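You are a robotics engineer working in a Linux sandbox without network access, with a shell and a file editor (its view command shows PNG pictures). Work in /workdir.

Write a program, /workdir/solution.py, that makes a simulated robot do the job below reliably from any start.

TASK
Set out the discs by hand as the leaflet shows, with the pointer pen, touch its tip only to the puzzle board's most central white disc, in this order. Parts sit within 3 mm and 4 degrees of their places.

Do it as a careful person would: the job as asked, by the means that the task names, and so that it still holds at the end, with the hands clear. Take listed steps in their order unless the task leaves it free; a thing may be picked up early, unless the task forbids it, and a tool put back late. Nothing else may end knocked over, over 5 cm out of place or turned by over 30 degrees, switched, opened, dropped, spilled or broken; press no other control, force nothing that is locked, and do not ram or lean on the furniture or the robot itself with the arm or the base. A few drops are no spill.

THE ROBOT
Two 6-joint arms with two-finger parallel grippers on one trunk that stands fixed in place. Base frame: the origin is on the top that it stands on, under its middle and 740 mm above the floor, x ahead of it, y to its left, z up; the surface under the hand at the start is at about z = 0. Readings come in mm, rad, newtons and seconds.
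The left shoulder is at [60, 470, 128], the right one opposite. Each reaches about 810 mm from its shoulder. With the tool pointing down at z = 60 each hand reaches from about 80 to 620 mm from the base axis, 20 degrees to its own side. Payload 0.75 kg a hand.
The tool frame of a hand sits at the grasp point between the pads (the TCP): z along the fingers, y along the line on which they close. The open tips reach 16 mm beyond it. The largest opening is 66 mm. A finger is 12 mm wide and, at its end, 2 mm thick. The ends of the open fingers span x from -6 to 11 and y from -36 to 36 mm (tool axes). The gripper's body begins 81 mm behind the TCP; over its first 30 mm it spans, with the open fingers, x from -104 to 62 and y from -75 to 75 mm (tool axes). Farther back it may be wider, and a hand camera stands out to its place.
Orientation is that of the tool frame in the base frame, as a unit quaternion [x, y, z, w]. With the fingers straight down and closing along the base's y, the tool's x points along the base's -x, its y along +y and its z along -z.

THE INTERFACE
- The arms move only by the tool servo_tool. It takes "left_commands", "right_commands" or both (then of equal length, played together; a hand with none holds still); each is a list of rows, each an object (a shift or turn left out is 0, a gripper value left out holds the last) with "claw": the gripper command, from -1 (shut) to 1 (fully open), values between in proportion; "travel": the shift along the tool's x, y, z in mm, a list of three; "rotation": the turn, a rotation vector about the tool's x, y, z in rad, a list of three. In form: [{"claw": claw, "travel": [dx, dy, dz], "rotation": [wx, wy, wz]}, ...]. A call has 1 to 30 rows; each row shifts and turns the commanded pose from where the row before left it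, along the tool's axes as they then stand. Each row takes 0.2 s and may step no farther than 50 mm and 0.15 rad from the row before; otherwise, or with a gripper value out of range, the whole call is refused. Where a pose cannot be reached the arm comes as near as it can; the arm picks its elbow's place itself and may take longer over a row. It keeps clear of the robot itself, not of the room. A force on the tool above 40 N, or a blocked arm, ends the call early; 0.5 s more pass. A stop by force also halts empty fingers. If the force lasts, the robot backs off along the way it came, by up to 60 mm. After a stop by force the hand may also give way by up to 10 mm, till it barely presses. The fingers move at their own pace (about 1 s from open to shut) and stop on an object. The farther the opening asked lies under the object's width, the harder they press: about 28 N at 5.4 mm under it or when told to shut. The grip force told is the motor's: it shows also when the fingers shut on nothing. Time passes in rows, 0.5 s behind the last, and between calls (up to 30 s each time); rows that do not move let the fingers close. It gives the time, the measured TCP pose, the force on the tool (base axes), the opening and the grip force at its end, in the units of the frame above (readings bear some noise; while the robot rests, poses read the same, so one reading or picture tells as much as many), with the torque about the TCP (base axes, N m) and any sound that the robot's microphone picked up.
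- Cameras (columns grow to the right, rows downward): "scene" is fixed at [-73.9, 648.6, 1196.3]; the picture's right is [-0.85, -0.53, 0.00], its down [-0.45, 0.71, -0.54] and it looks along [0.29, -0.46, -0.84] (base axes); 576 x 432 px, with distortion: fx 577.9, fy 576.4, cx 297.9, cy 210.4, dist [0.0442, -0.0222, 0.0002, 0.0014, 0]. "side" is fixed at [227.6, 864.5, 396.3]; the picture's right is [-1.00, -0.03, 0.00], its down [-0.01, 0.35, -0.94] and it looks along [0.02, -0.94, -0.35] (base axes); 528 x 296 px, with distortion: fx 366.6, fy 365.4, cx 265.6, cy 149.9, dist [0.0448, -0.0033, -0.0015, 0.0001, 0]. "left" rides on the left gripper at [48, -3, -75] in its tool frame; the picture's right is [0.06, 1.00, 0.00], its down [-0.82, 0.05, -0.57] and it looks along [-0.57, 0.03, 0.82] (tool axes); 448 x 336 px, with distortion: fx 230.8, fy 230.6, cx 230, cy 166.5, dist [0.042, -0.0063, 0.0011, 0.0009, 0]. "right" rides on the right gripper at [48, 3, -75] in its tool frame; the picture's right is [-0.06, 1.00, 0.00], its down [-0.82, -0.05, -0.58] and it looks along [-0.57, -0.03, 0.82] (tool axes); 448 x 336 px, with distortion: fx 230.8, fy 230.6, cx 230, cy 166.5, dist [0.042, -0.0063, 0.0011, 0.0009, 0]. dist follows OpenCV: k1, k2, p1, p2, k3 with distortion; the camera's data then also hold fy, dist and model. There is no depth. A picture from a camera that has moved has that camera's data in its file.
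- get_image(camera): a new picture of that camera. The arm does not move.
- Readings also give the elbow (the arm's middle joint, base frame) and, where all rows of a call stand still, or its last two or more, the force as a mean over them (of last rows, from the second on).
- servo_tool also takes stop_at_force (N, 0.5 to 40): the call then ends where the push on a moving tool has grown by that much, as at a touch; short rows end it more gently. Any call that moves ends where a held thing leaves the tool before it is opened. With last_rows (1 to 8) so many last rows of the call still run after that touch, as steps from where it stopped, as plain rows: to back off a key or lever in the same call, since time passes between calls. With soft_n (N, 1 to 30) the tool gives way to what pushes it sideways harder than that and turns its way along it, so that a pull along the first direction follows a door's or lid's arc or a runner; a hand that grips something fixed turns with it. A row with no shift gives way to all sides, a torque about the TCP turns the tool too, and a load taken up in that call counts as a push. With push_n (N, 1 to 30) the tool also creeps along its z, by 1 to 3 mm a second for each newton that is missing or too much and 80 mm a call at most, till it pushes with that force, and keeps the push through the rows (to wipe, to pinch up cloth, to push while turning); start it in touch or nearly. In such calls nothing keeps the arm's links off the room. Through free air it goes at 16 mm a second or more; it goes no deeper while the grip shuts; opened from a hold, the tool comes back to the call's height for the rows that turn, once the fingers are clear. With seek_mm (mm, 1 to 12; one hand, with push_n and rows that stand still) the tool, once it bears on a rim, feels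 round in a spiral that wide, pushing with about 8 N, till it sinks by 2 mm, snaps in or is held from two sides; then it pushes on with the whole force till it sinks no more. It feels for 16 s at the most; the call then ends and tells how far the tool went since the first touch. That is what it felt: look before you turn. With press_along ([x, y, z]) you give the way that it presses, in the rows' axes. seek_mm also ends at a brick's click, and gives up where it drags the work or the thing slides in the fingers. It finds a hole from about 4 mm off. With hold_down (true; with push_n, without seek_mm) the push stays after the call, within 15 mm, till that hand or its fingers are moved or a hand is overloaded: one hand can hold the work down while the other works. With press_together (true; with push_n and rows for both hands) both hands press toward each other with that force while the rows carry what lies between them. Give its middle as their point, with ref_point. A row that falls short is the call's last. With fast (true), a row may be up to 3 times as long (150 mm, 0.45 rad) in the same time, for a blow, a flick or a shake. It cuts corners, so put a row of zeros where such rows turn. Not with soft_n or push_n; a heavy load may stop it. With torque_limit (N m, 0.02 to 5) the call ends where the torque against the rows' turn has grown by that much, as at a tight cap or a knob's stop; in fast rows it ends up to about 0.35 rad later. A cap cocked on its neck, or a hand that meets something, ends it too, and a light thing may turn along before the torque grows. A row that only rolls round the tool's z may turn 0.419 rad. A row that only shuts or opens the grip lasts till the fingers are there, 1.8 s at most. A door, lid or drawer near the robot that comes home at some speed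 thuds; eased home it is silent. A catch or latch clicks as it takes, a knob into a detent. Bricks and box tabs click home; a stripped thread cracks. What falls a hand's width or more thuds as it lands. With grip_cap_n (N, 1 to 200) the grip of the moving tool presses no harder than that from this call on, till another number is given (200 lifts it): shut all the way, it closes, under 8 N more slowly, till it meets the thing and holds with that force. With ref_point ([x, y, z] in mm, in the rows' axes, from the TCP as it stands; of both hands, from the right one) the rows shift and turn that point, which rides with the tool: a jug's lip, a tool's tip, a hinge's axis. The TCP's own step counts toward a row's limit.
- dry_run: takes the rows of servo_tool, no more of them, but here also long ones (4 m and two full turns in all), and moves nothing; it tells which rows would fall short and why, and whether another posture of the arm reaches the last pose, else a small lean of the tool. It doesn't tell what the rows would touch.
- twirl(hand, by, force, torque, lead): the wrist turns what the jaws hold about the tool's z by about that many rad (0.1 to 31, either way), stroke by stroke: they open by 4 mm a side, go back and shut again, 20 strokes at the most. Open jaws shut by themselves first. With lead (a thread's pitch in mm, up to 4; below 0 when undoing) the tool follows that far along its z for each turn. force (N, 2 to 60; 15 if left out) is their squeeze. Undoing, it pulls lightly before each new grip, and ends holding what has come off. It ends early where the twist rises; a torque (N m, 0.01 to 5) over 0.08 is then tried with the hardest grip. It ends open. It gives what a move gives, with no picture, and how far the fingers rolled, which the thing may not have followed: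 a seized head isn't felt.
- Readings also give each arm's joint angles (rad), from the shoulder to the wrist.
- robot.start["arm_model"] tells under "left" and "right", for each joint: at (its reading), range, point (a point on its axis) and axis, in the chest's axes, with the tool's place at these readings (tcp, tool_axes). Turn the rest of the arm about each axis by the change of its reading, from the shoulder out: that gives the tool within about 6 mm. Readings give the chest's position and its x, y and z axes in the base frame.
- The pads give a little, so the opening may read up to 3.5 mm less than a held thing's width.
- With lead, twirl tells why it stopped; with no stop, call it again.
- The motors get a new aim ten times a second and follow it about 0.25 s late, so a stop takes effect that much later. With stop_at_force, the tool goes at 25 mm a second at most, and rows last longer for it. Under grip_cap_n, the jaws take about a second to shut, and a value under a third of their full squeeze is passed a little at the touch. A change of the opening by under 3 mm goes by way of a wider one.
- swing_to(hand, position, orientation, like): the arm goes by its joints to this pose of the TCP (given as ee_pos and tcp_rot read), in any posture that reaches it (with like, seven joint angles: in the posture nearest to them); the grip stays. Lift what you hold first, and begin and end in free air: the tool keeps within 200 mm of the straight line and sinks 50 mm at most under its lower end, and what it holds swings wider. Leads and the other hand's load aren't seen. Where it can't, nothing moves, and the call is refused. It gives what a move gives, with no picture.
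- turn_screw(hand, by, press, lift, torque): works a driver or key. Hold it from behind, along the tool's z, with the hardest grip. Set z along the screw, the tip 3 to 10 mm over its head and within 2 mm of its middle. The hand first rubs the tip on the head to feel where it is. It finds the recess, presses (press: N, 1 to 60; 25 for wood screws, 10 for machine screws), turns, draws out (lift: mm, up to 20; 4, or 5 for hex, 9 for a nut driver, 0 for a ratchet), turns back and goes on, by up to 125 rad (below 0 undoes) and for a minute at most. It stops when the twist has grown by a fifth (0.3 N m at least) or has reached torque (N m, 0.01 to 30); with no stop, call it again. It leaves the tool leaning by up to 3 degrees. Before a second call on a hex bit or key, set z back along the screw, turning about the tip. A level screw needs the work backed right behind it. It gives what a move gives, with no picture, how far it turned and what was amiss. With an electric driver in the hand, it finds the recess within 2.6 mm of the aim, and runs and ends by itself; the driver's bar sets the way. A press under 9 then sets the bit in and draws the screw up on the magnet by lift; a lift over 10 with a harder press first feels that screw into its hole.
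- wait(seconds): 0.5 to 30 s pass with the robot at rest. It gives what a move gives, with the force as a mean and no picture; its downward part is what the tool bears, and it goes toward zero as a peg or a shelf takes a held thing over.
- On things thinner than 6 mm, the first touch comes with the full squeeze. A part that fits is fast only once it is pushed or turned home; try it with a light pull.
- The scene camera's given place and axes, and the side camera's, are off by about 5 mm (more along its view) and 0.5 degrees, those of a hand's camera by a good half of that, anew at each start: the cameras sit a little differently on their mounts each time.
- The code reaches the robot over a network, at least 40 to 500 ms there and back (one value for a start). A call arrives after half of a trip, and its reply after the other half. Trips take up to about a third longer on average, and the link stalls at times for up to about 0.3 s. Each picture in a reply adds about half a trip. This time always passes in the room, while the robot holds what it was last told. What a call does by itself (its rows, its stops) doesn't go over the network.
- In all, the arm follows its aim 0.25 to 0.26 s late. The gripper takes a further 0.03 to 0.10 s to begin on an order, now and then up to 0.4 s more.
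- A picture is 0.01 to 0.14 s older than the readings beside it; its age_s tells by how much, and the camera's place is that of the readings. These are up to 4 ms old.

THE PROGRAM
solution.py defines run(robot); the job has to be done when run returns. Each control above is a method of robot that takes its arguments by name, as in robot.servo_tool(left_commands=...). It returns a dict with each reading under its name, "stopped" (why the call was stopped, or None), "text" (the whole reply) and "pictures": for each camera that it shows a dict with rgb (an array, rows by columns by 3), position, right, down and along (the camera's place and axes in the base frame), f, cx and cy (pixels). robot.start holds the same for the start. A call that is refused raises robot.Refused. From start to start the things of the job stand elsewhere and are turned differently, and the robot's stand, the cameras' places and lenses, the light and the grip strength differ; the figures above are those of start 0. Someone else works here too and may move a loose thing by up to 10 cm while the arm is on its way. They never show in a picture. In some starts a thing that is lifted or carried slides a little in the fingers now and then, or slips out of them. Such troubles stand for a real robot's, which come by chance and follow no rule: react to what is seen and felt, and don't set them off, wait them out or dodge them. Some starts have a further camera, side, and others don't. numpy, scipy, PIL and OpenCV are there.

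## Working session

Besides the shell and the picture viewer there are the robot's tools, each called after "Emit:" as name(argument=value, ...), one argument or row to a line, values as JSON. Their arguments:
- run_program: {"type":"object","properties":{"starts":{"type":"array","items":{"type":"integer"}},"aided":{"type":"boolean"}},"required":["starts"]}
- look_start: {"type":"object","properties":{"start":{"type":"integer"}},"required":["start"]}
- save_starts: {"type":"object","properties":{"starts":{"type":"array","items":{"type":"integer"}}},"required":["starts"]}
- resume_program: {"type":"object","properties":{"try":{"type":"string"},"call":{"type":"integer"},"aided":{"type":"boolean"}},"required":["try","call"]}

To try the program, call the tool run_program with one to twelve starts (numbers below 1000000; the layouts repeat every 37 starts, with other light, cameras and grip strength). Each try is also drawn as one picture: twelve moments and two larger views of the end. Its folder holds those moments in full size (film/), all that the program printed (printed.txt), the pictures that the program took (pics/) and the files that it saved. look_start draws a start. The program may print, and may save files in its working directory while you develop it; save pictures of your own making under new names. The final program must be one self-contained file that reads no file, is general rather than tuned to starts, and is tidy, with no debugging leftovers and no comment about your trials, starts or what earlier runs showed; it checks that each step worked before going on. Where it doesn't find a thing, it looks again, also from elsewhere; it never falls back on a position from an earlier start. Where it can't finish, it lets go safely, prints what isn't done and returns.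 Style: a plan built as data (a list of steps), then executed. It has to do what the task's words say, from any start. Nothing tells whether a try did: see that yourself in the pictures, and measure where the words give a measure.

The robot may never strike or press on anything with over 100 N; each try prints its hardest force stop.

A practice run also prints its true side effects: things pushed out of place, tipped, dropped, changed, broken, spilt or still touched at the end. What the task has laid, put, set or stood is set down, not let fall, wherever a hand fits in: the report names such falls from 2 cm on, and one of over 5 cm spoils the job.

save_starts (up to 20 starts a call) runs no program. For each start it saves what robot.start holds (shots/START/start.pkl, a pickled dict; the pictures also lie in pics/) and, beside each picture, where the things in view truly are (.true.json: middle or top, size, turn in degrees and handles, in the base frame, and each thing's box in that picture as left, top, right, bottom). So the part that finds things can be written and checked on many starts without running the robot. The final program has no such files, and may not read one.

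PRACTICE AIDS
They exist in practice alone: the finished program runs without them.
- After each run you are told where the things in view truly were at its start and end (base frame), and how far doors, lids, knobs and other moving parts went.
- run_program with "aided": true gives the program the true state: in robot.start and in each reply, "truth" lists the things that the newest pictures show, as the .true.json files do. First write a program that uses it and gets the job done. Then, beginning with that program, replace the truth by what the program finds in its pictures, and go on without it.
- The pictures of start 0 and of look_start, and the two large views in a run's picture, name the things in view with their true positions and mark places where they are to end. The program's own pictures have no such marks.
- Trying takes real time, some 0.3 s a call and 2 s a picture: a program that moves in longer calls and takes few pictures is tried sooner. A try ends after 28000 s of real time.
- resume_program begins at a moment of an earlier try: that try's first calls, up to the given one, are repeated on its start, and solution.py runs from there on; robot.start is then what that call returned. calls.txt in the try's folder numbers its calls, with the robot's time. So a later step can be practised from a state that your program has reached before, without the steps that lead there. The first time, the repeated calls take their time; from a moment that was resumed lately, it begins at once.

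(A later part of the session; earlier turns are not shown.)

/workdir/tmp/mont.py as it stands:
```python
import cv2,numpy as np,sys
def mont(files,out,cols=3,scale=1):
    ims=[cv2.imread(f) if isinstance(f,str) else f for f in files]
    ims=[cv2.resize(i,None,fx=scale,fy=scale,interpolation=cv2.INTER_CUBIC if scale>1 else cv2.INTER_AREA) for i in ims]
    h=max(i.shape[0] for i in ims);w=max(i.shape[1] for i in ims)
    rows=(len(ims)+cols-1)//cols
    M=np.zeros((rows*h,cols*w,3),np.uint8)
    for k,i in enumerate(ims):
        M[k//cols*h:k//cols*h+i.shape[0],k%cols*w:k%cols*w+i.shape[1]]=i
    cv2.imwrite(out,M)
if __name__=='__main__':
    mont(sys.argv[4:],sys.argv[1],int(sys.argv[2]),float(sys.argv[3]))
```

View /workdir/tmp/m.png

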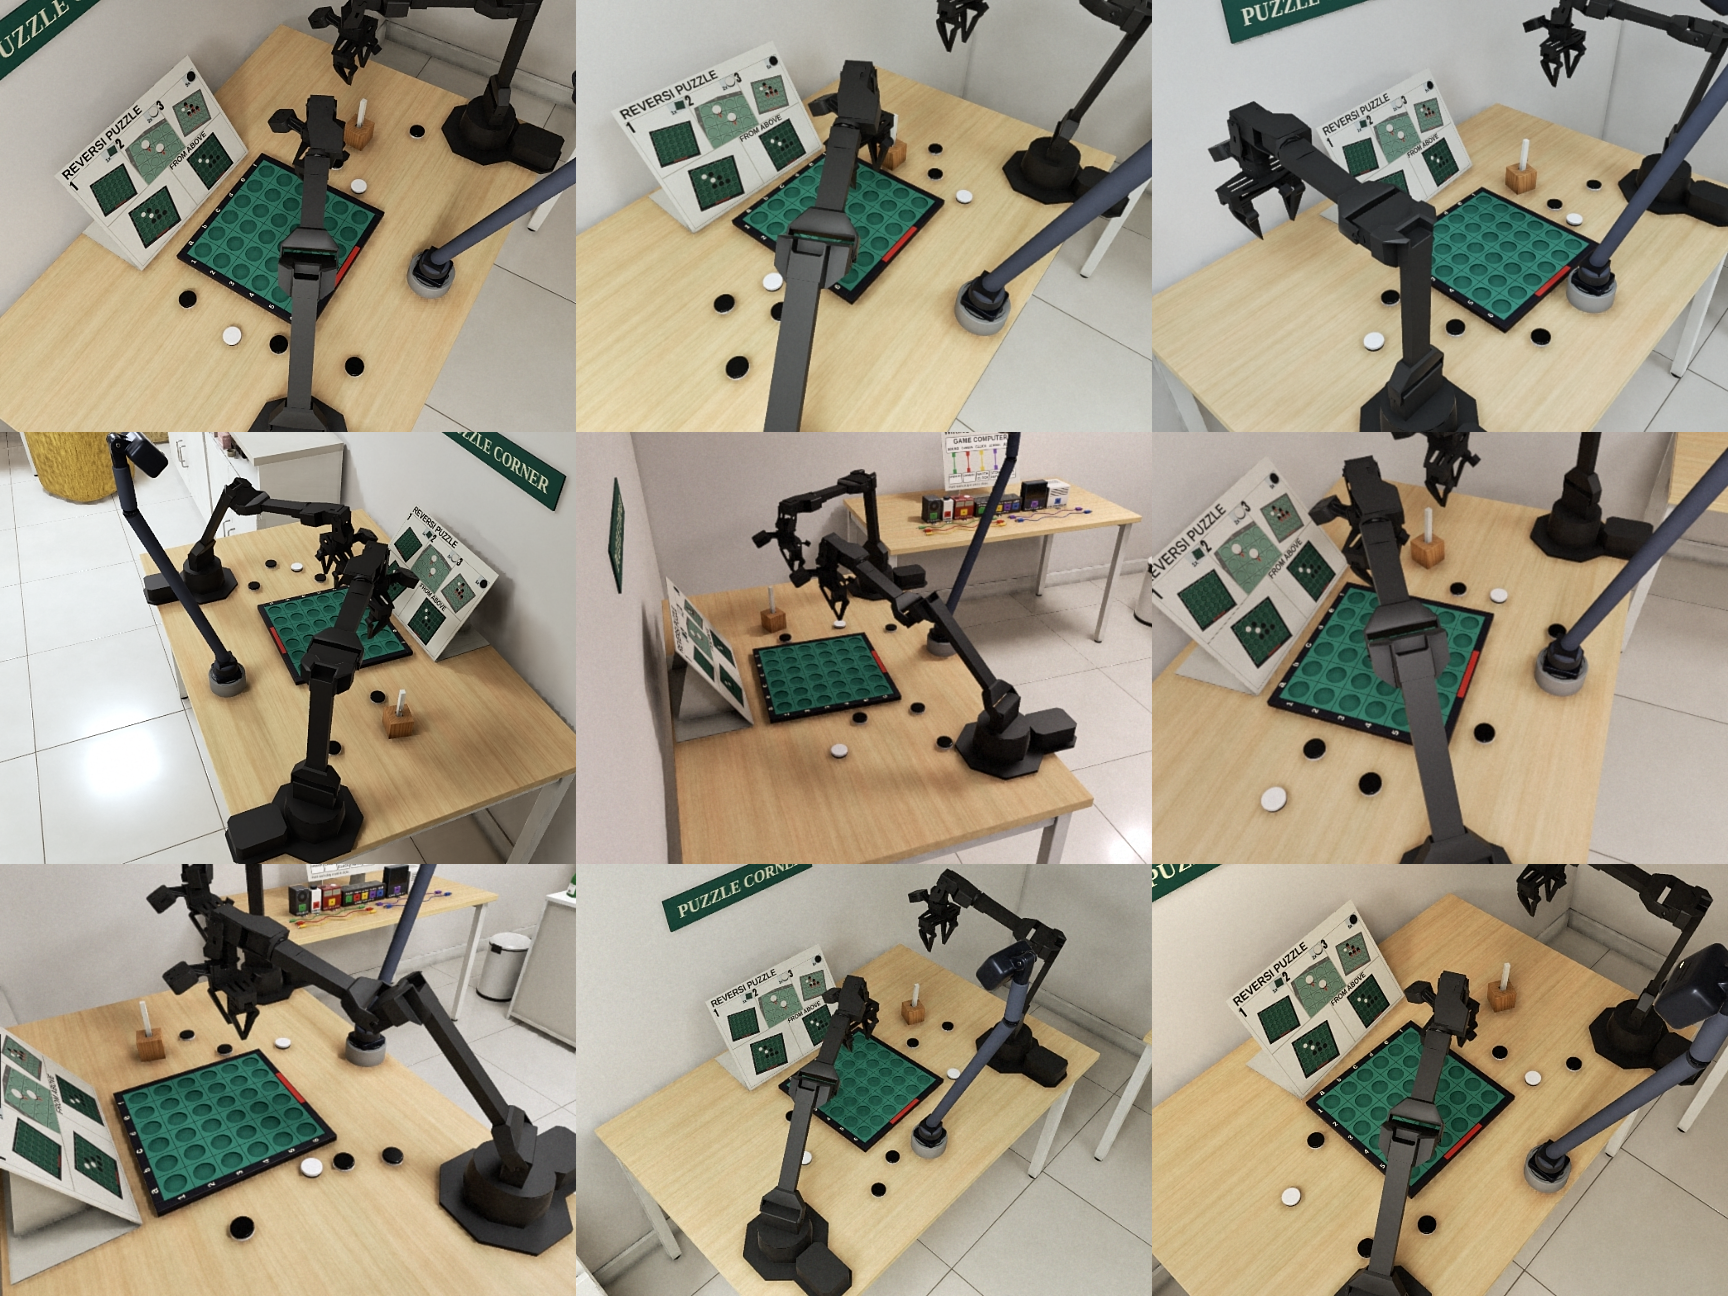

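View /workdir/tmp/m2.png

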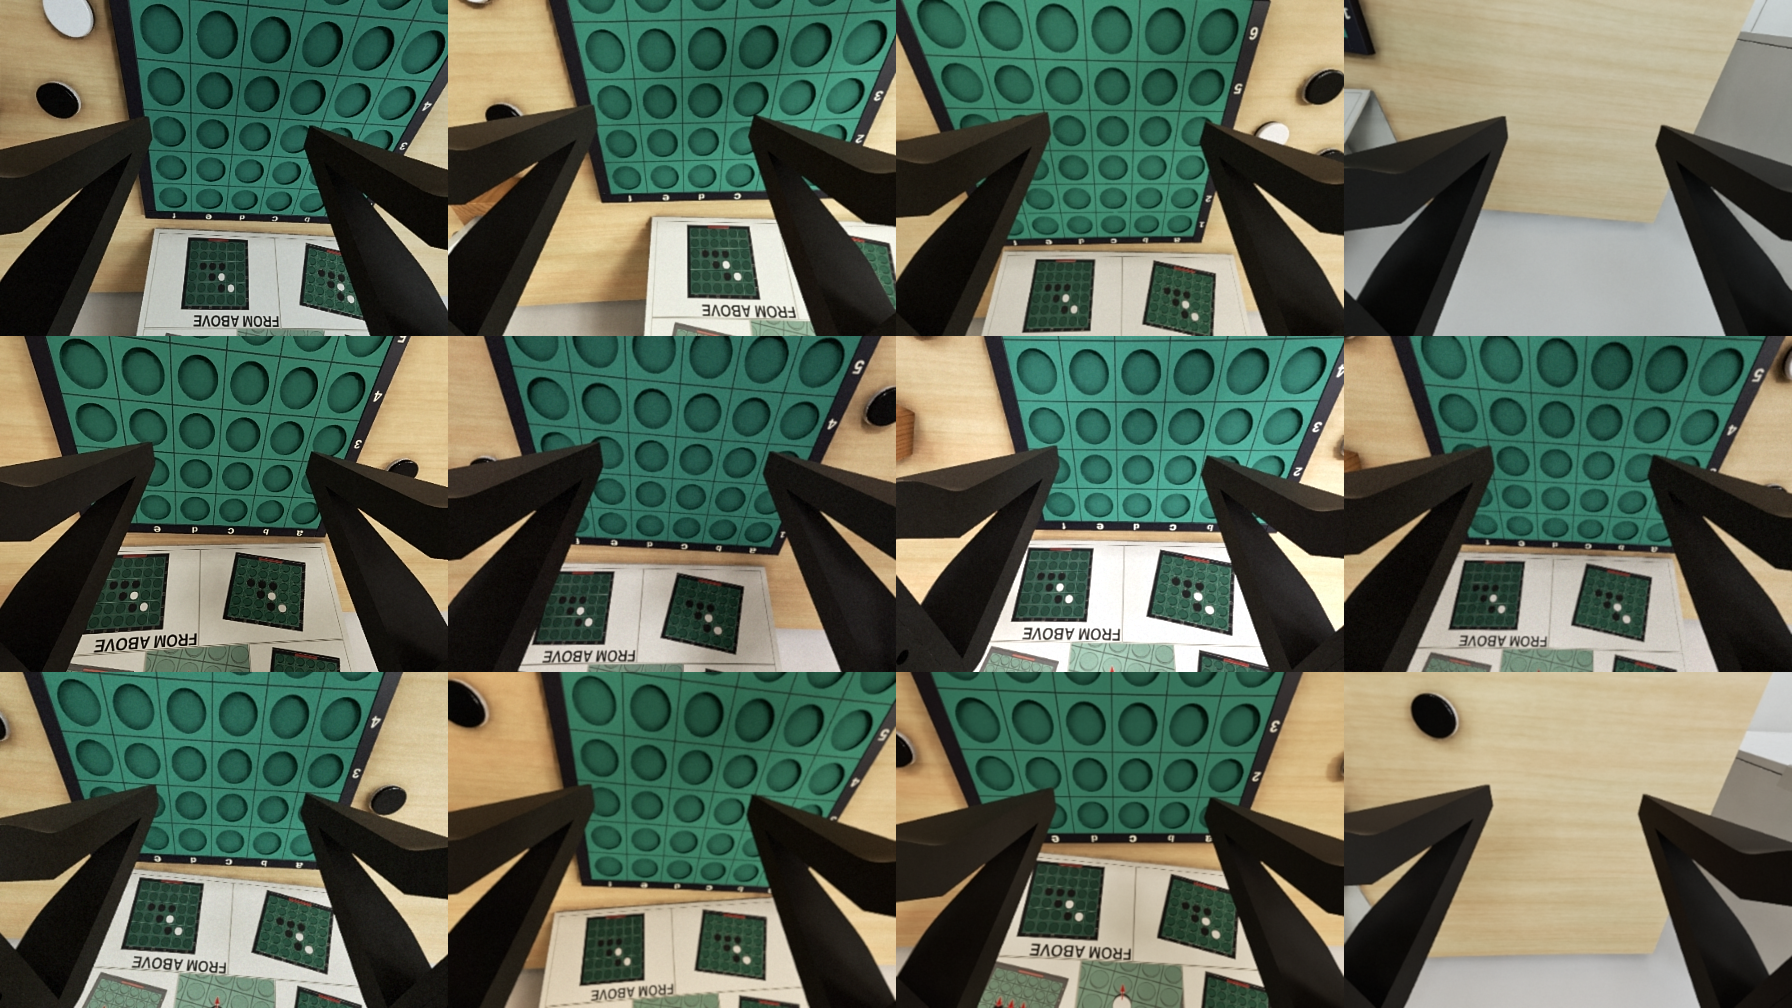

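```bash
cd /workdir; cat > tmp/leaf.py <<'E'
import json,glob,pickle,numpy as np,cv2,sys
sys.path.insert(0,'tmp')
from mont import mont
def proj(p,P):
    R=np.array([p['right'],p['down'],p['along']]);c=(P-p['position'])@R.T
    x=c[...,0]/c[...,2];y=c[...,1]/c[...,2];k1,k2,p1,p2,k3=p['dist'];r=x*x+y*y
    g=1+k1*r+k2*r*r
    return np.stack([p['f']*(x*g+2*p1*x*y+p2*(r+2*x*x))+p['cx'],p['fy']*(y*g+p1*(r+2*y*y)+2*p2*x*y)+p['cy']],-1)
ims=[]
for s in range(37):
    T={}
    for f in glob.glob(f'shots/{s}/pics/*.true.json'):
        for t in json.load(open(f))['things']: T[t['name']]=t
    if 'leaflet' not in T: continue
    d=pickle.load(open(f'shots/{s}/start.pkl','rb'))
    L=T['leaflet'];a=np.radians(L['yaw']);u=np.array([np.cos(a),np.sin(a),0]);b=np.array([-np.sin(a),np.cos(a),0])
    v=-(b*185+np.array([0,0,265.]));v/=np.linalg.norm(v)
    U,V=np.meshgrid(np.arange(-230,230,1.6),np.arange(-180,180,1.6))
    P=np.array(L['centre'])+U[...,None]*u+V[...,None]*v
    p=d['pictures']['scene'];q=proj(p,P).astype(np.float32)
    im=cv2.remap(p['rgb'][...,::-1].copy(),q[...,0],q[...,1],cv2.INTER_CUBIC)
    cv2.putText(im,str(s),(2,12),0,.5,(0,0,255));ims.append(im)
mont(ims,'tmp/m.png',6)
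mont(['shots/31/pics/000_scene.png','shots/32/pics/000_scene.png','shots/35/pics/000_scene.png','shots/32/pics/000_left.png','shots/35/pics/000_side.png','shots/28/pics/000_scene.png'],'tmp/m2.png',3)
E
python3 tmp/leaf.py; python3 -c "
import pickle
for s in range(0,12):
    d=pickle.load(open(f'shots/{s}/start.pkl','rb'))
    for c in ('left','side'):
        p=d['pictures'][c];print(s,c,p['position'],p['f'],p['fy'],p['cx'],p['cy'],p['dist'],p['rgb'].shape)
"
```

```text
0 left [240.8  -2.9 284.8] 230.8 230.6 230.0 166.5 [ 0.042  -0.0063  0.0011  0.0009  0.    ] (336, 448, 3)
0 side [227.6 864.5 396.3] 366.6 365.4 265.6 149.9 [ 0.0448 -0.0033 -0.0015  0.0001  0.    ] (296, 528, 3)
1 left [240.5 -10.7 284.8] 230.8 230.6 230.0 166.5 [ 0.042  -0.0063  0.0011  0.0009  0.    ] (336, 448, 3)
1 side [-480.8 -546.2  503.7] 395.8 394.4 265.6 149.9 [ 0.0448 -0.0033 -0.0015  0.0001  0.    ] (296, 528, 3)
2 left [240.6 -13.3 284.7] 230.8 230.6 230.0 166.5 [ 0.042  -0.0063  0.0011  0.0009  0.    ] (336, 448, 3)
2 side [-4.000e-01 -7.876e+02  4.523e+02] 365.7 364.5 265.6 149.9 [ 0.0448 -0.0033 -0.0015  0.0001  0.    ] (296, 528, 3)
3 left [349.6 466.3 357.3] 230.8 230.6 230.0 166.5 [ 0.042  -0.0063  0.0011  0.0009  0.    ] (336, 448, 3)
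3 side [ 192.2 -872.   378.4] 353.1 351.9 265.6 149.9 [ 0.0448 -0.0033 -0.0015  0.0001  0.    ] (296, 528, 3)
4 left [295.2  76.7 286. ] 230.8 230.6 230.0 166.5 [ 0.042  -0.0063  0.0011  0.0009  0.    ] (336, 448, 3)
4 side [ 607.6 -741.1  330.9] 395.8 394.4 265.6 149.9 [ 0.0448 -0.0033 -0.0015  0.0001  0.    ] (296, 528, 3)
5 left [303.9  21.9 284.9] 230.8 230.6 230.0 166.5 [ 0.042  -0.0063  0.0011  0.0009  0.    ] (336, 448, 3)
5 side [ -234.6 -1423.1   629.6] 395.8 394.4 265.6 149.9 [ 0.0448 -0.0033 -0.0015  0.0001  0.    ] (296, 528, 3)
6 left [303.8  26.4 285.1] 230.8 230.6 230.0 166.5 [ 0.042  -0.0063  0.0011  0.0009  0.    ] (336, 448, 3)
6 side [ 189.3 -745.6  481.3] 395.8 394.4 265.6 149.9 [ 0.0448 -0.0033 -0.0015  0.0001  0.    ] (296, 528, 3)
7 left [304.1  25.5 284.9] 230.8 230.6 230.0 166.5 [ 0.042  -0.0063  0.0011  0.0009  0.    ] (336, 448, 3)
7 side [  -62.6 -1203.1   458.5] 395.8 394.4 265.6 149.9 [ 0.0448 -0.0033 -0.0015  0.0001  0.    ] (296, 528, 3)
8 left [240.6  -7.4 284.5] 230.8 230.6 230.0 166.5 [ 0.042  -0.0063  0.0011  0.0009  0.    ] (336, 448, 3)
8 side [ 502.3 -884.5  307.9] 374.6 373.3 265.6 149.9 [ 0.0448 -0.0033 -0.0015  0.0001  0.    ] (296, 528, 3)
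9 left [240.6  -9.1 284.9] 230.8 230.6 230.0 166.5 [ 0.042  -0.0063  0.0011  0.0009  0.    ] (336, 448, 3)
9 side [  96.4 -895.8  352.4] 395.8 394.4 265.6 149.9 [ 0.0448 -0.0033 -0.0015  0.0001  0.    ] (296, 528, 3)
10 left [294.6  78.7 286.2] 230.8 230.6 230.0 166.5 [ 0.042  -0.0063  0.0011  0.0009  0.    ] (336, 448, 3)
10 side [247.5 899.6 405.6] 339.4 338.3 265.6 149.9 [ 0.0448 -0.0033 -0.0015  0.0001  0.    ] (296, 528, 3)
11 left [348.3 465.4 278.2] 230.8 230.6 230.0 166.5 [ 0.042  -0.0063  0.0011  0.0009  0.    ] (336, 448, 3)
11 side [-51.6 836.5 476.9] 385.7 384.4 265.6 149.9 [ 0.0448 -0.0033 -0.0015  0.0001  0.    ] (296, 528, 3)
```

View /workdir/tmp/m.png

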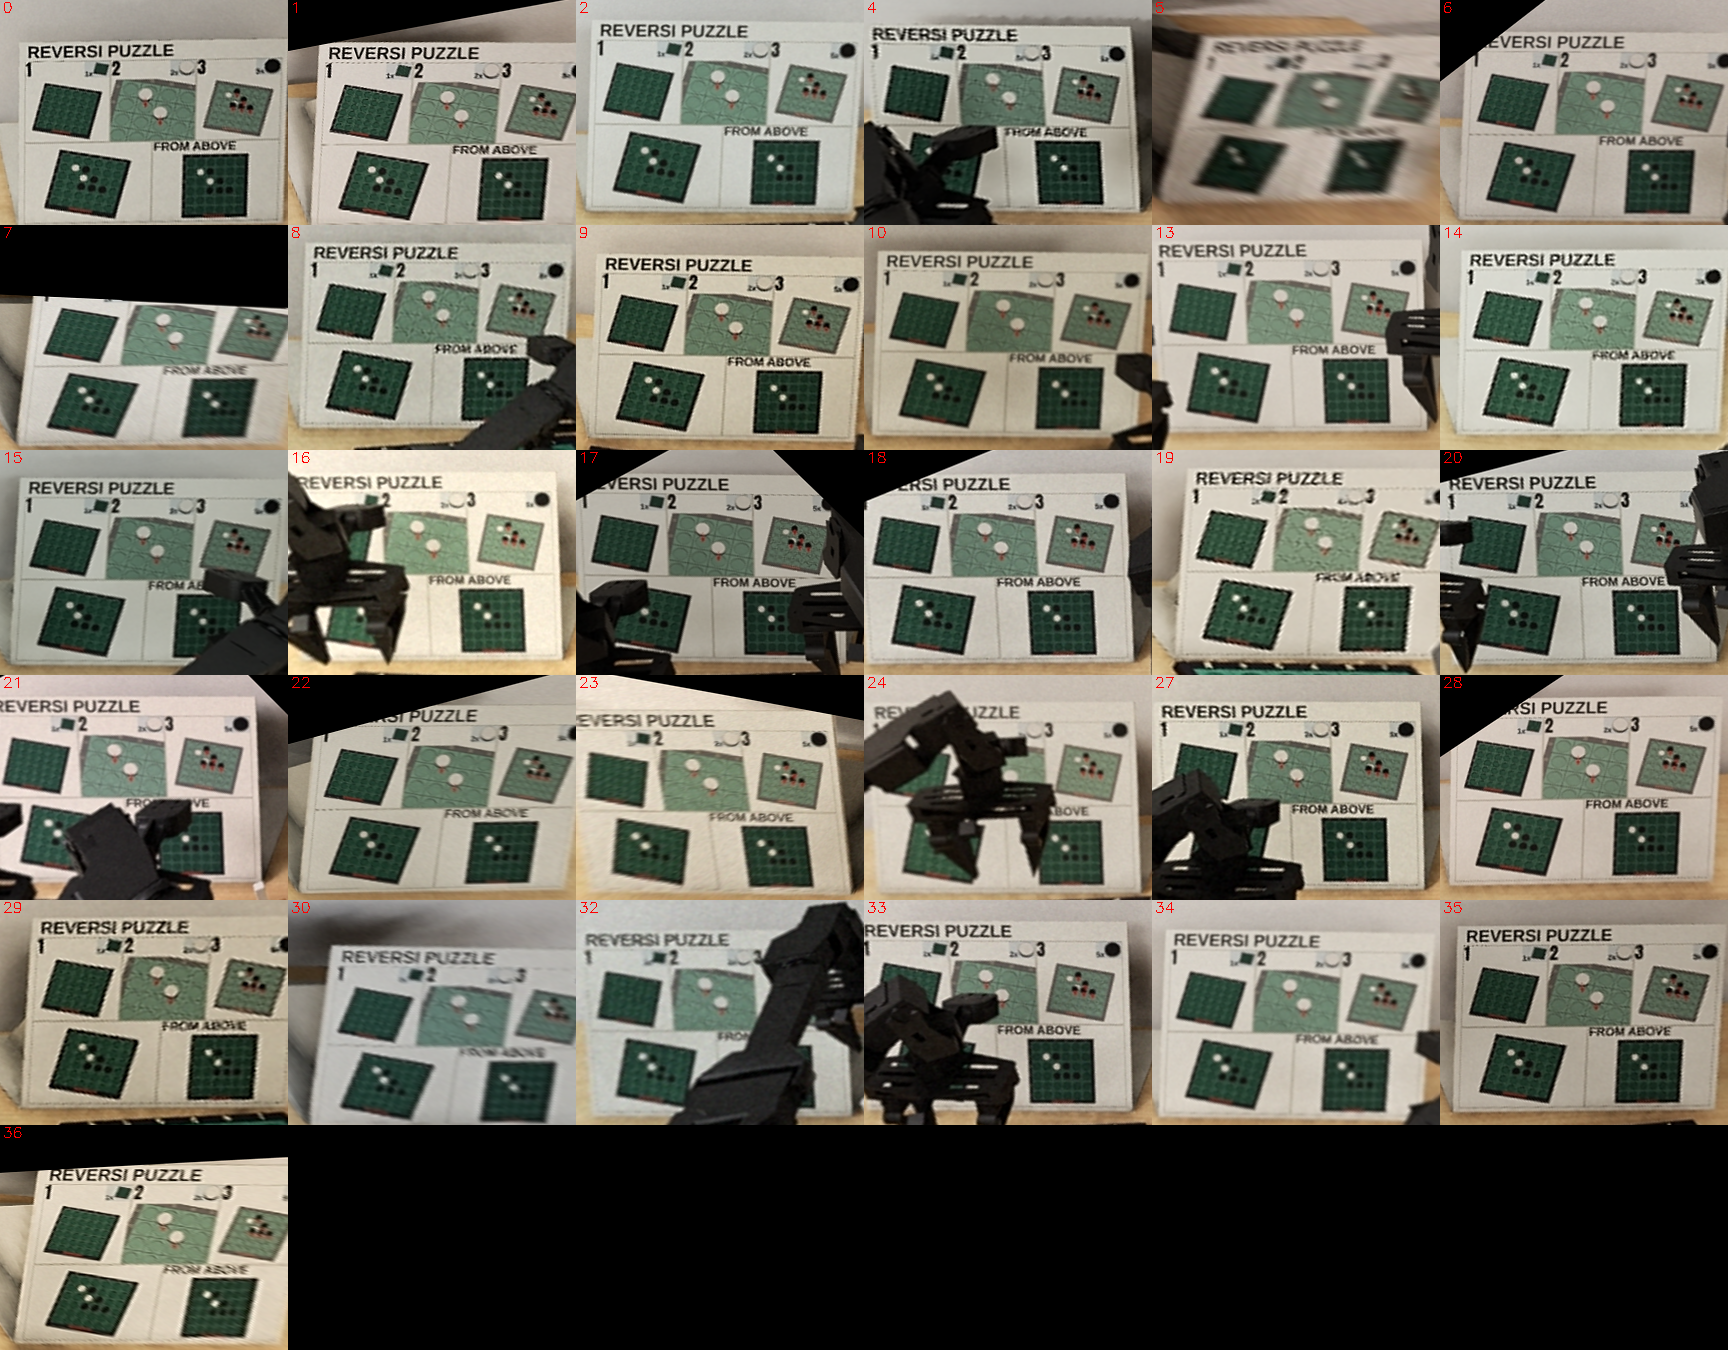

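View /workdir/tmp/m2.png

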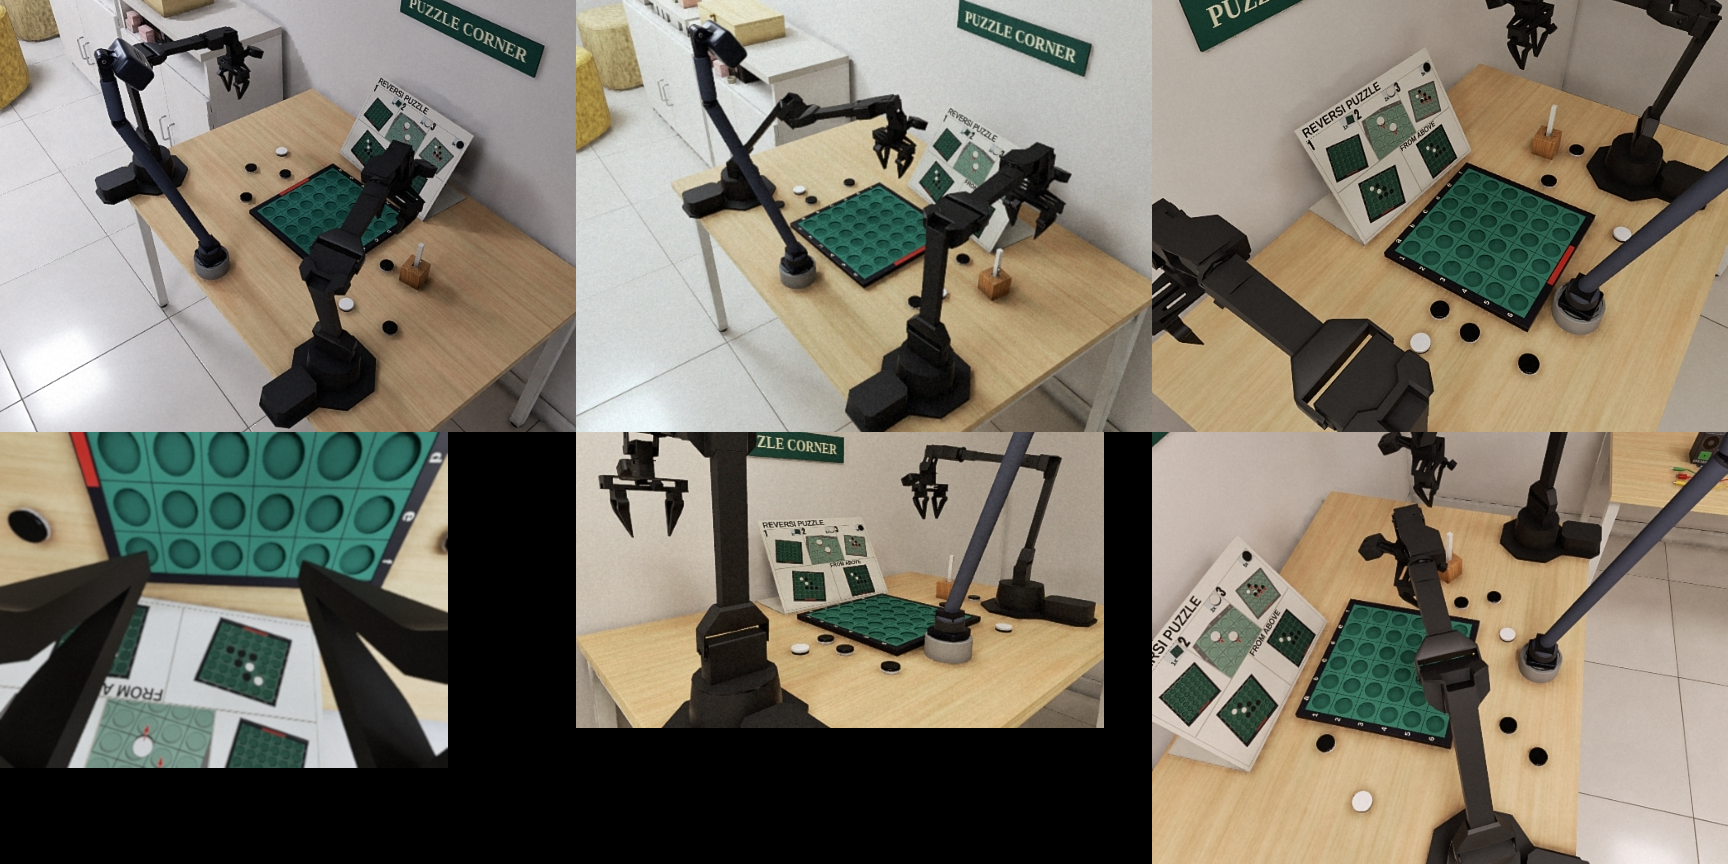

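```bash
cd /workdir; python3 -c "
import cv2,sys
sys.path.insert(0,'tmp')
from mont import mont
a=cv2.imread('shots/0/pics/000_left.png')[225:336,150:380][::-1,::-1]
b=cv2.imread('shots/6/pics/000_left.png')[200:336,100:350][::-1,::-1]
c=cv2.imread('shots/8/pics/000_left.png')[195:336,50:350][::-1,::-1]
d=cv2.imread('shots/35/pics/000_scene.png')[45:200,160:330]
mont([a.copy(),b.copy(),c.copy(),d.copy()],'tmp/m.png',2,3)
"
```

```text
(no output)
```

View /workdir/tmp/m.png

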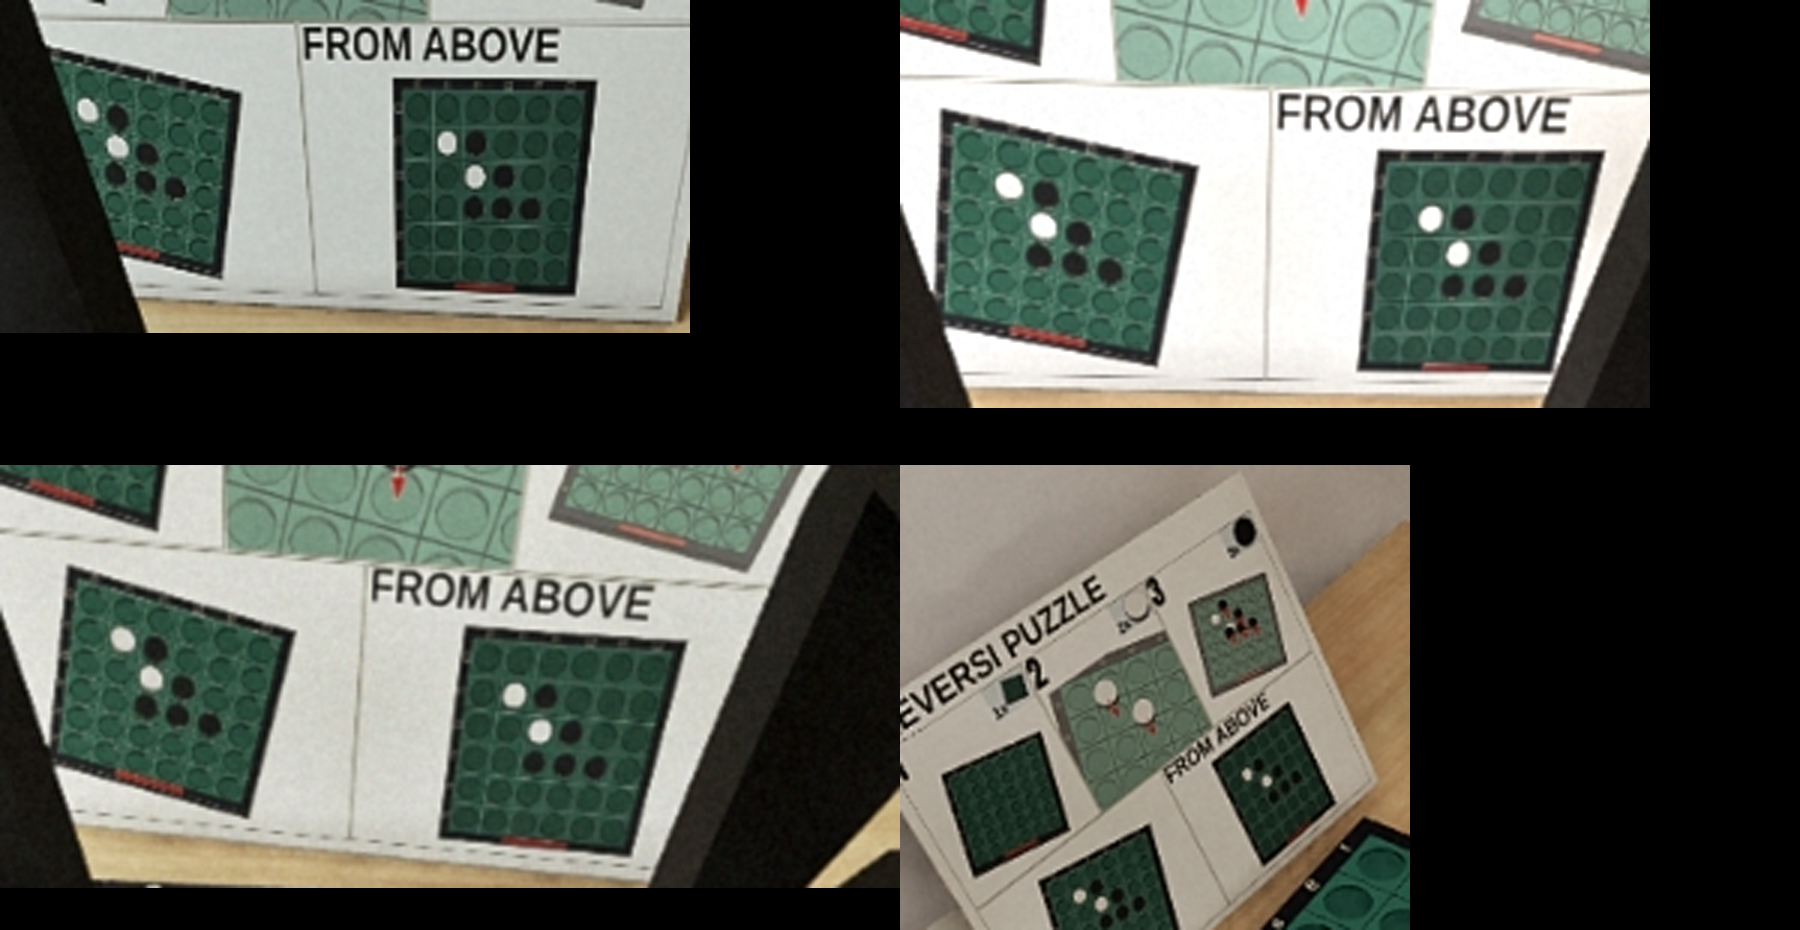

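```bash
cd /workdir; cat > solution.py <<'E'
import numpy as np, pickle, time
from scipy.spatial.transform import Rotation as Rot
LOG=[]
def run(robot):
    st=robot.start
    print([a for a in dir(robot) if not a.startswith('_')])
    cmd={h:[np.array(st[h+'_ee_pos']),Rot.from_quat(st[h+'_tcp_rot'])] for h in('left','right')}
    def ori(yaw,tilt=0):
        return Rot.from_euler('z',yaw,degrees=True)*Rot.from_euler('y',180-tilt,degrees=True)
    def go(h,p,R,claw=None,hold=0,step=30,tag=''):
        p0,R0=cmd[h];p=np.array(p,float);w=(R0.inv()*R).as_rotvec()
        n=int(max(1,np.ceil(np.linalg.norm(p-p0)/step),np.ceil(np.linalg.norm(w)/.14)))
        rows=[]
        for i in range(n):
            Ri=R0*Rot.from_rotvec(w*i/n)
            r={'travel':Ri.inv().apply((p-p0)/n).tolist(),'rotation':(w/n).tolist()}
            if claw is not None:r['claw']=claw
            rows.append(r)
        rows+=[{}]*hold
        t=time.time()
        r=robot.servo_tool(**{h+'_commands':rows})
        cmd[h]=[p,R]
        print(tag,h,p,'err',np.round(np.array(r[h+'_ee_pos'])-p,1),np.round(np.degrees((Rot.from_quat(r[h+'_tcp_rot'])*R.inv()).as_rotvec()),1),r[h+'_joint angles'],r[h+'_ft_force'],r['stopped'],r['time_s'],list(r.get('pictures',{})),round(time.time()-t,1))
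        return r
    def pic(c,r):
        t=time.time();g=robot.get_image(camera=c);LOG.append((c,r,g));return g
    r=go('left',*cmd['left']);print(r['text'])
    g=pic('left',r);print(g['text'],list(g))
    r=go('left',*cmd['left'])
    r=go('left',*cmd['left'])
    for p,y,t in [((330,100,150),0,0),((330,100,150),-50,0),((330,100,60),-50,0),((250,200,60),-50,0),((420,200,60),-50,0),((330,100,60),-50,0),((330,100,60),-95,0),((330,100,60),-140,0),((330,100,60),-50,0),((330,100,60),40,0),((330,100,60),110,0),((330,100,70),110,-20),((400,0,70),110,-20),((400,0,150),110,-20),((400,100,150),30,0),((330,100,70),-50,20),((400,0,70),-50,20),((330,100,60),-50,0)]:
        r=go('left',p,ori(y,t),hold=2);pic('left',r)
    for d in [(1,0,0)]*5+[(-1,0,0)]*8+[(0,0,1)]*6+[(0,0,-1)]*8:
        r=go('left',cmd['left'][0]+d,cmd['left'][1],tag='small')
    for c in (.5,0,-.5,-1,1):
        r=go('left',*cmd['left'],claw=c,hold=5);print(r['left_opening']);pic('left',r)
    r=go('left',(330,400,200),ori(0));pic('scene',r);pic('side',r)
    for p,y,t in [((336,-285,200),0,0),((336,-285,175),0,0),((290,-285,200),0,0),((336,-285,200),90,0),((336,-285,200),170,0)]:
        r=go('right',p,ori(y,t),hold=2);pic('right',r)
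    print(robot.dry_run(right_commands=[{'travel':[500,0,0]}]))
    pickle.dump(LOG,open('log.pkl','wb'))
E
```

```text
(no output)
```

Emit:
run_program(
  starts=[0],
  aided=true,
)

```text
start 0: the program ran to its end; ended at 104 s after 91 calls; force stops 0; side effects: none; picture: runs/004_start0/film.png
truly, at the start (base frame, mm): puzzle board middle [345.0, 80.0, 9.0], turned -90.0 degrees; puzzle disc middle [258.0, -141.0, 7.0], turned -87.0 degrees; puzzle disc middle [206.0, 313.0, 7.0], turned -112.0 degrees; puzzle disc middle [302.0, 349.0, 7.0], turned -98.0 degrees; puzzle disc middle [212.0, -381.0, 7.0], turned -52.0 degrees; puzzle disc middle [437.0, 331.0, 7.0], turned 118.0 degrees; puzzle disc middle [346.0, -178.0, 7.0], turned -39.0 degrees; puzzle disc middle [46.0, 270.0, 7.0], turned 135.0 degrees; pointer pen middle [336.0, -285.0, 76.0], turned -93.0 degrees; pen block middle [338.0, -280.0, 29.0], turned -93.0 degrees; leaflet middle [664.0, 116.0, 133.0], turned -92.0 degrees
truly, at the end (base frame, mm): puzzle board middle [345.0, 80.0, 9.0], turned -90.0 degrees; puzzle disc middle [258.0, -141.0, 7.0], turned -87.0 degrees; puzzle disc middle [206.0, 313.0, 7.0], turned -112.0 degrees; puzzle disc middle [302.0, 349.0, 7.0], turned -98.0 degrees; puzzle disc middle [212.0, -381.0, 7.0], turned -52.0 degrees; puzzle disc middle [437.0, 331.0, 7.0], turned 118.0 degrees; puzzle disc middle [346.0, -178.0, 7.0], turned -39.0 degrees; puzzle disc middle [46.0, 270.0, 7.0], turned 135.0 degrees; pointer pen middle [336.0, -285.0, 76.0], turned -93.0 degrees; pen block middle [338.0, -280.0, 29.0], turned -93.0 degrees; leaflet middle [664.0, 116.0, 133.0], turned -92.0 degrees
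, 1.461, 0.581] [3.5, 1.9, 0.9] None 92.7 [] 1.2
 right [ 336. -285.  175.] err [ 2.4 -1.   4. ] [ 0.2 -0.5  0. ] [0.583, -0.077, 0.0, 1.826, 0.0, 1.382, 0.581] [1.7, -0.1, 1.0] None 94.2 [] 1.0
 right [ 290. -285.  200.] err [ 2.5  0.9 -0.7] [ 0.1 -0.1  0.1] [0.674, -0.199, 0.0, 1.887, 0.0, 1.452, 0.672] [2.8, 1.4, 0.6] None 96.0 [] 0.9
 right [ 336. -285.  200.] err [-3.2  1.  -0.2] [-0.   0.  -0.2] [0.599, -0.091, 0.0, 1.77, 0.0, 1.463, -0.97] [-3.6, -1.3, -0.4] None 99.7 [] 2.5
 right [ 336. -285.  200.] err [-1.2  0.5 -0.3] [-0.  -0.   0.1] [0.593, -0.087, 0.0, 1.768, 0.0, 1.461, -2.375] [-1.7, 0.9, -0.6] None 103.1 [] 2.3
{'stopped': None, 'text': 'right hand would fall short: row 1 (row 1: the arm is stretched; short by 250.0 mm and 0.0 rad; no clear posture reaches the last pose from here)', 'right hand would fall short': 'row 1 (row 1: the arm is stretched; short by 250.0 mm and 0.0 rad; no clear posture reaches the last pose from here)', 'truth': [{'name': 'puzzle board', 'centre': [345.0, 80.0, 9.0], 'size': [360.0, 360.0, 18.0], 'yaw': -90.0, 'tilt': 0, 'foot_top_z': [0.0, 18.0]}, {'name': 'puzzle disc', 'centre': [258.0, -141.0, 7.0], 'size': [40.0, 40.0, 13.0], 'yaw': -87.0, 'tilt': 180, 'foot_top_z': [0.0, 13.0]}, {'name': 'puzzle disc', 'centre': [206.0, 313.0, 7.0], 'size': [40.0, 40.0, 13.0], 'yaw': -112.0, 'tilt': 0, 'foot_top_z': [0.0, 13.0]}, {'name': 'puzzle disc', 'centre': [302.0, 349.0, 7.0], 'size': [40.0, 40.0, 13.0], 'yaw': -98.0, 'tilt': 180, 'foot_top_z': [0.0, 13.0]}, {'name': 'puzzle disc', 'centre': [212.0, -381.0, 7.0], 'size': [40.0, 40.0, 13.0], 'yaw': -52.0, 'tilt': 0, 'foot_top_z': [0.0, 13.0]}, {'name': 'puzzle disc', 'centre': [437.0, 331.0, 7.0], 'size': [40.0, 40.0, 13.0], 'yaw': 118.0, 'tilt': 0, 'foot_top_z': [0.0, 13.0]}, {'name':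 'puzzle disc', 'centre': [346.0, -178.0, 7.0], 'size': [40.0, 40.0, 13.0], 'yaw': -39.0, 'tilt': 0, 'foot_top_z': [0.0, 13.0]}, {'name': 'puzzle disc', 'centre': [46.0, 270.0, 7.0], 'size': [40.0, 40.0, 13.0], 'yaw': 135.0, 'tilt': 0, 'foot_top_z': [0.0, 13.0]}, {'name': 'pointer pen', 'centre': [336.0, -285.0, 76.0], 'size': [18.0, 12.0, 140.0], 'yaw': -93.0, 'tilt': 2, 'foot_top_z': [6.0, 146.0]}, {'name': 'pen block', 'centre': [338.0, -280.0, 29.0], 'size': [60.0, 60.0, 58.0], 'yaw': -93.0, 'tilt': 0, 'foot_top_z': [0.0, 58.0]}, {'name': 'leaflet', 'centre': [664.0, 116.0, 133.0], 'size': [420.0, 193.0, 265.0], 'yaw': -92.0, 'tilt': 0, 'foot_top_z': [0.0, 265.0]}], 'pictures': {}}
```

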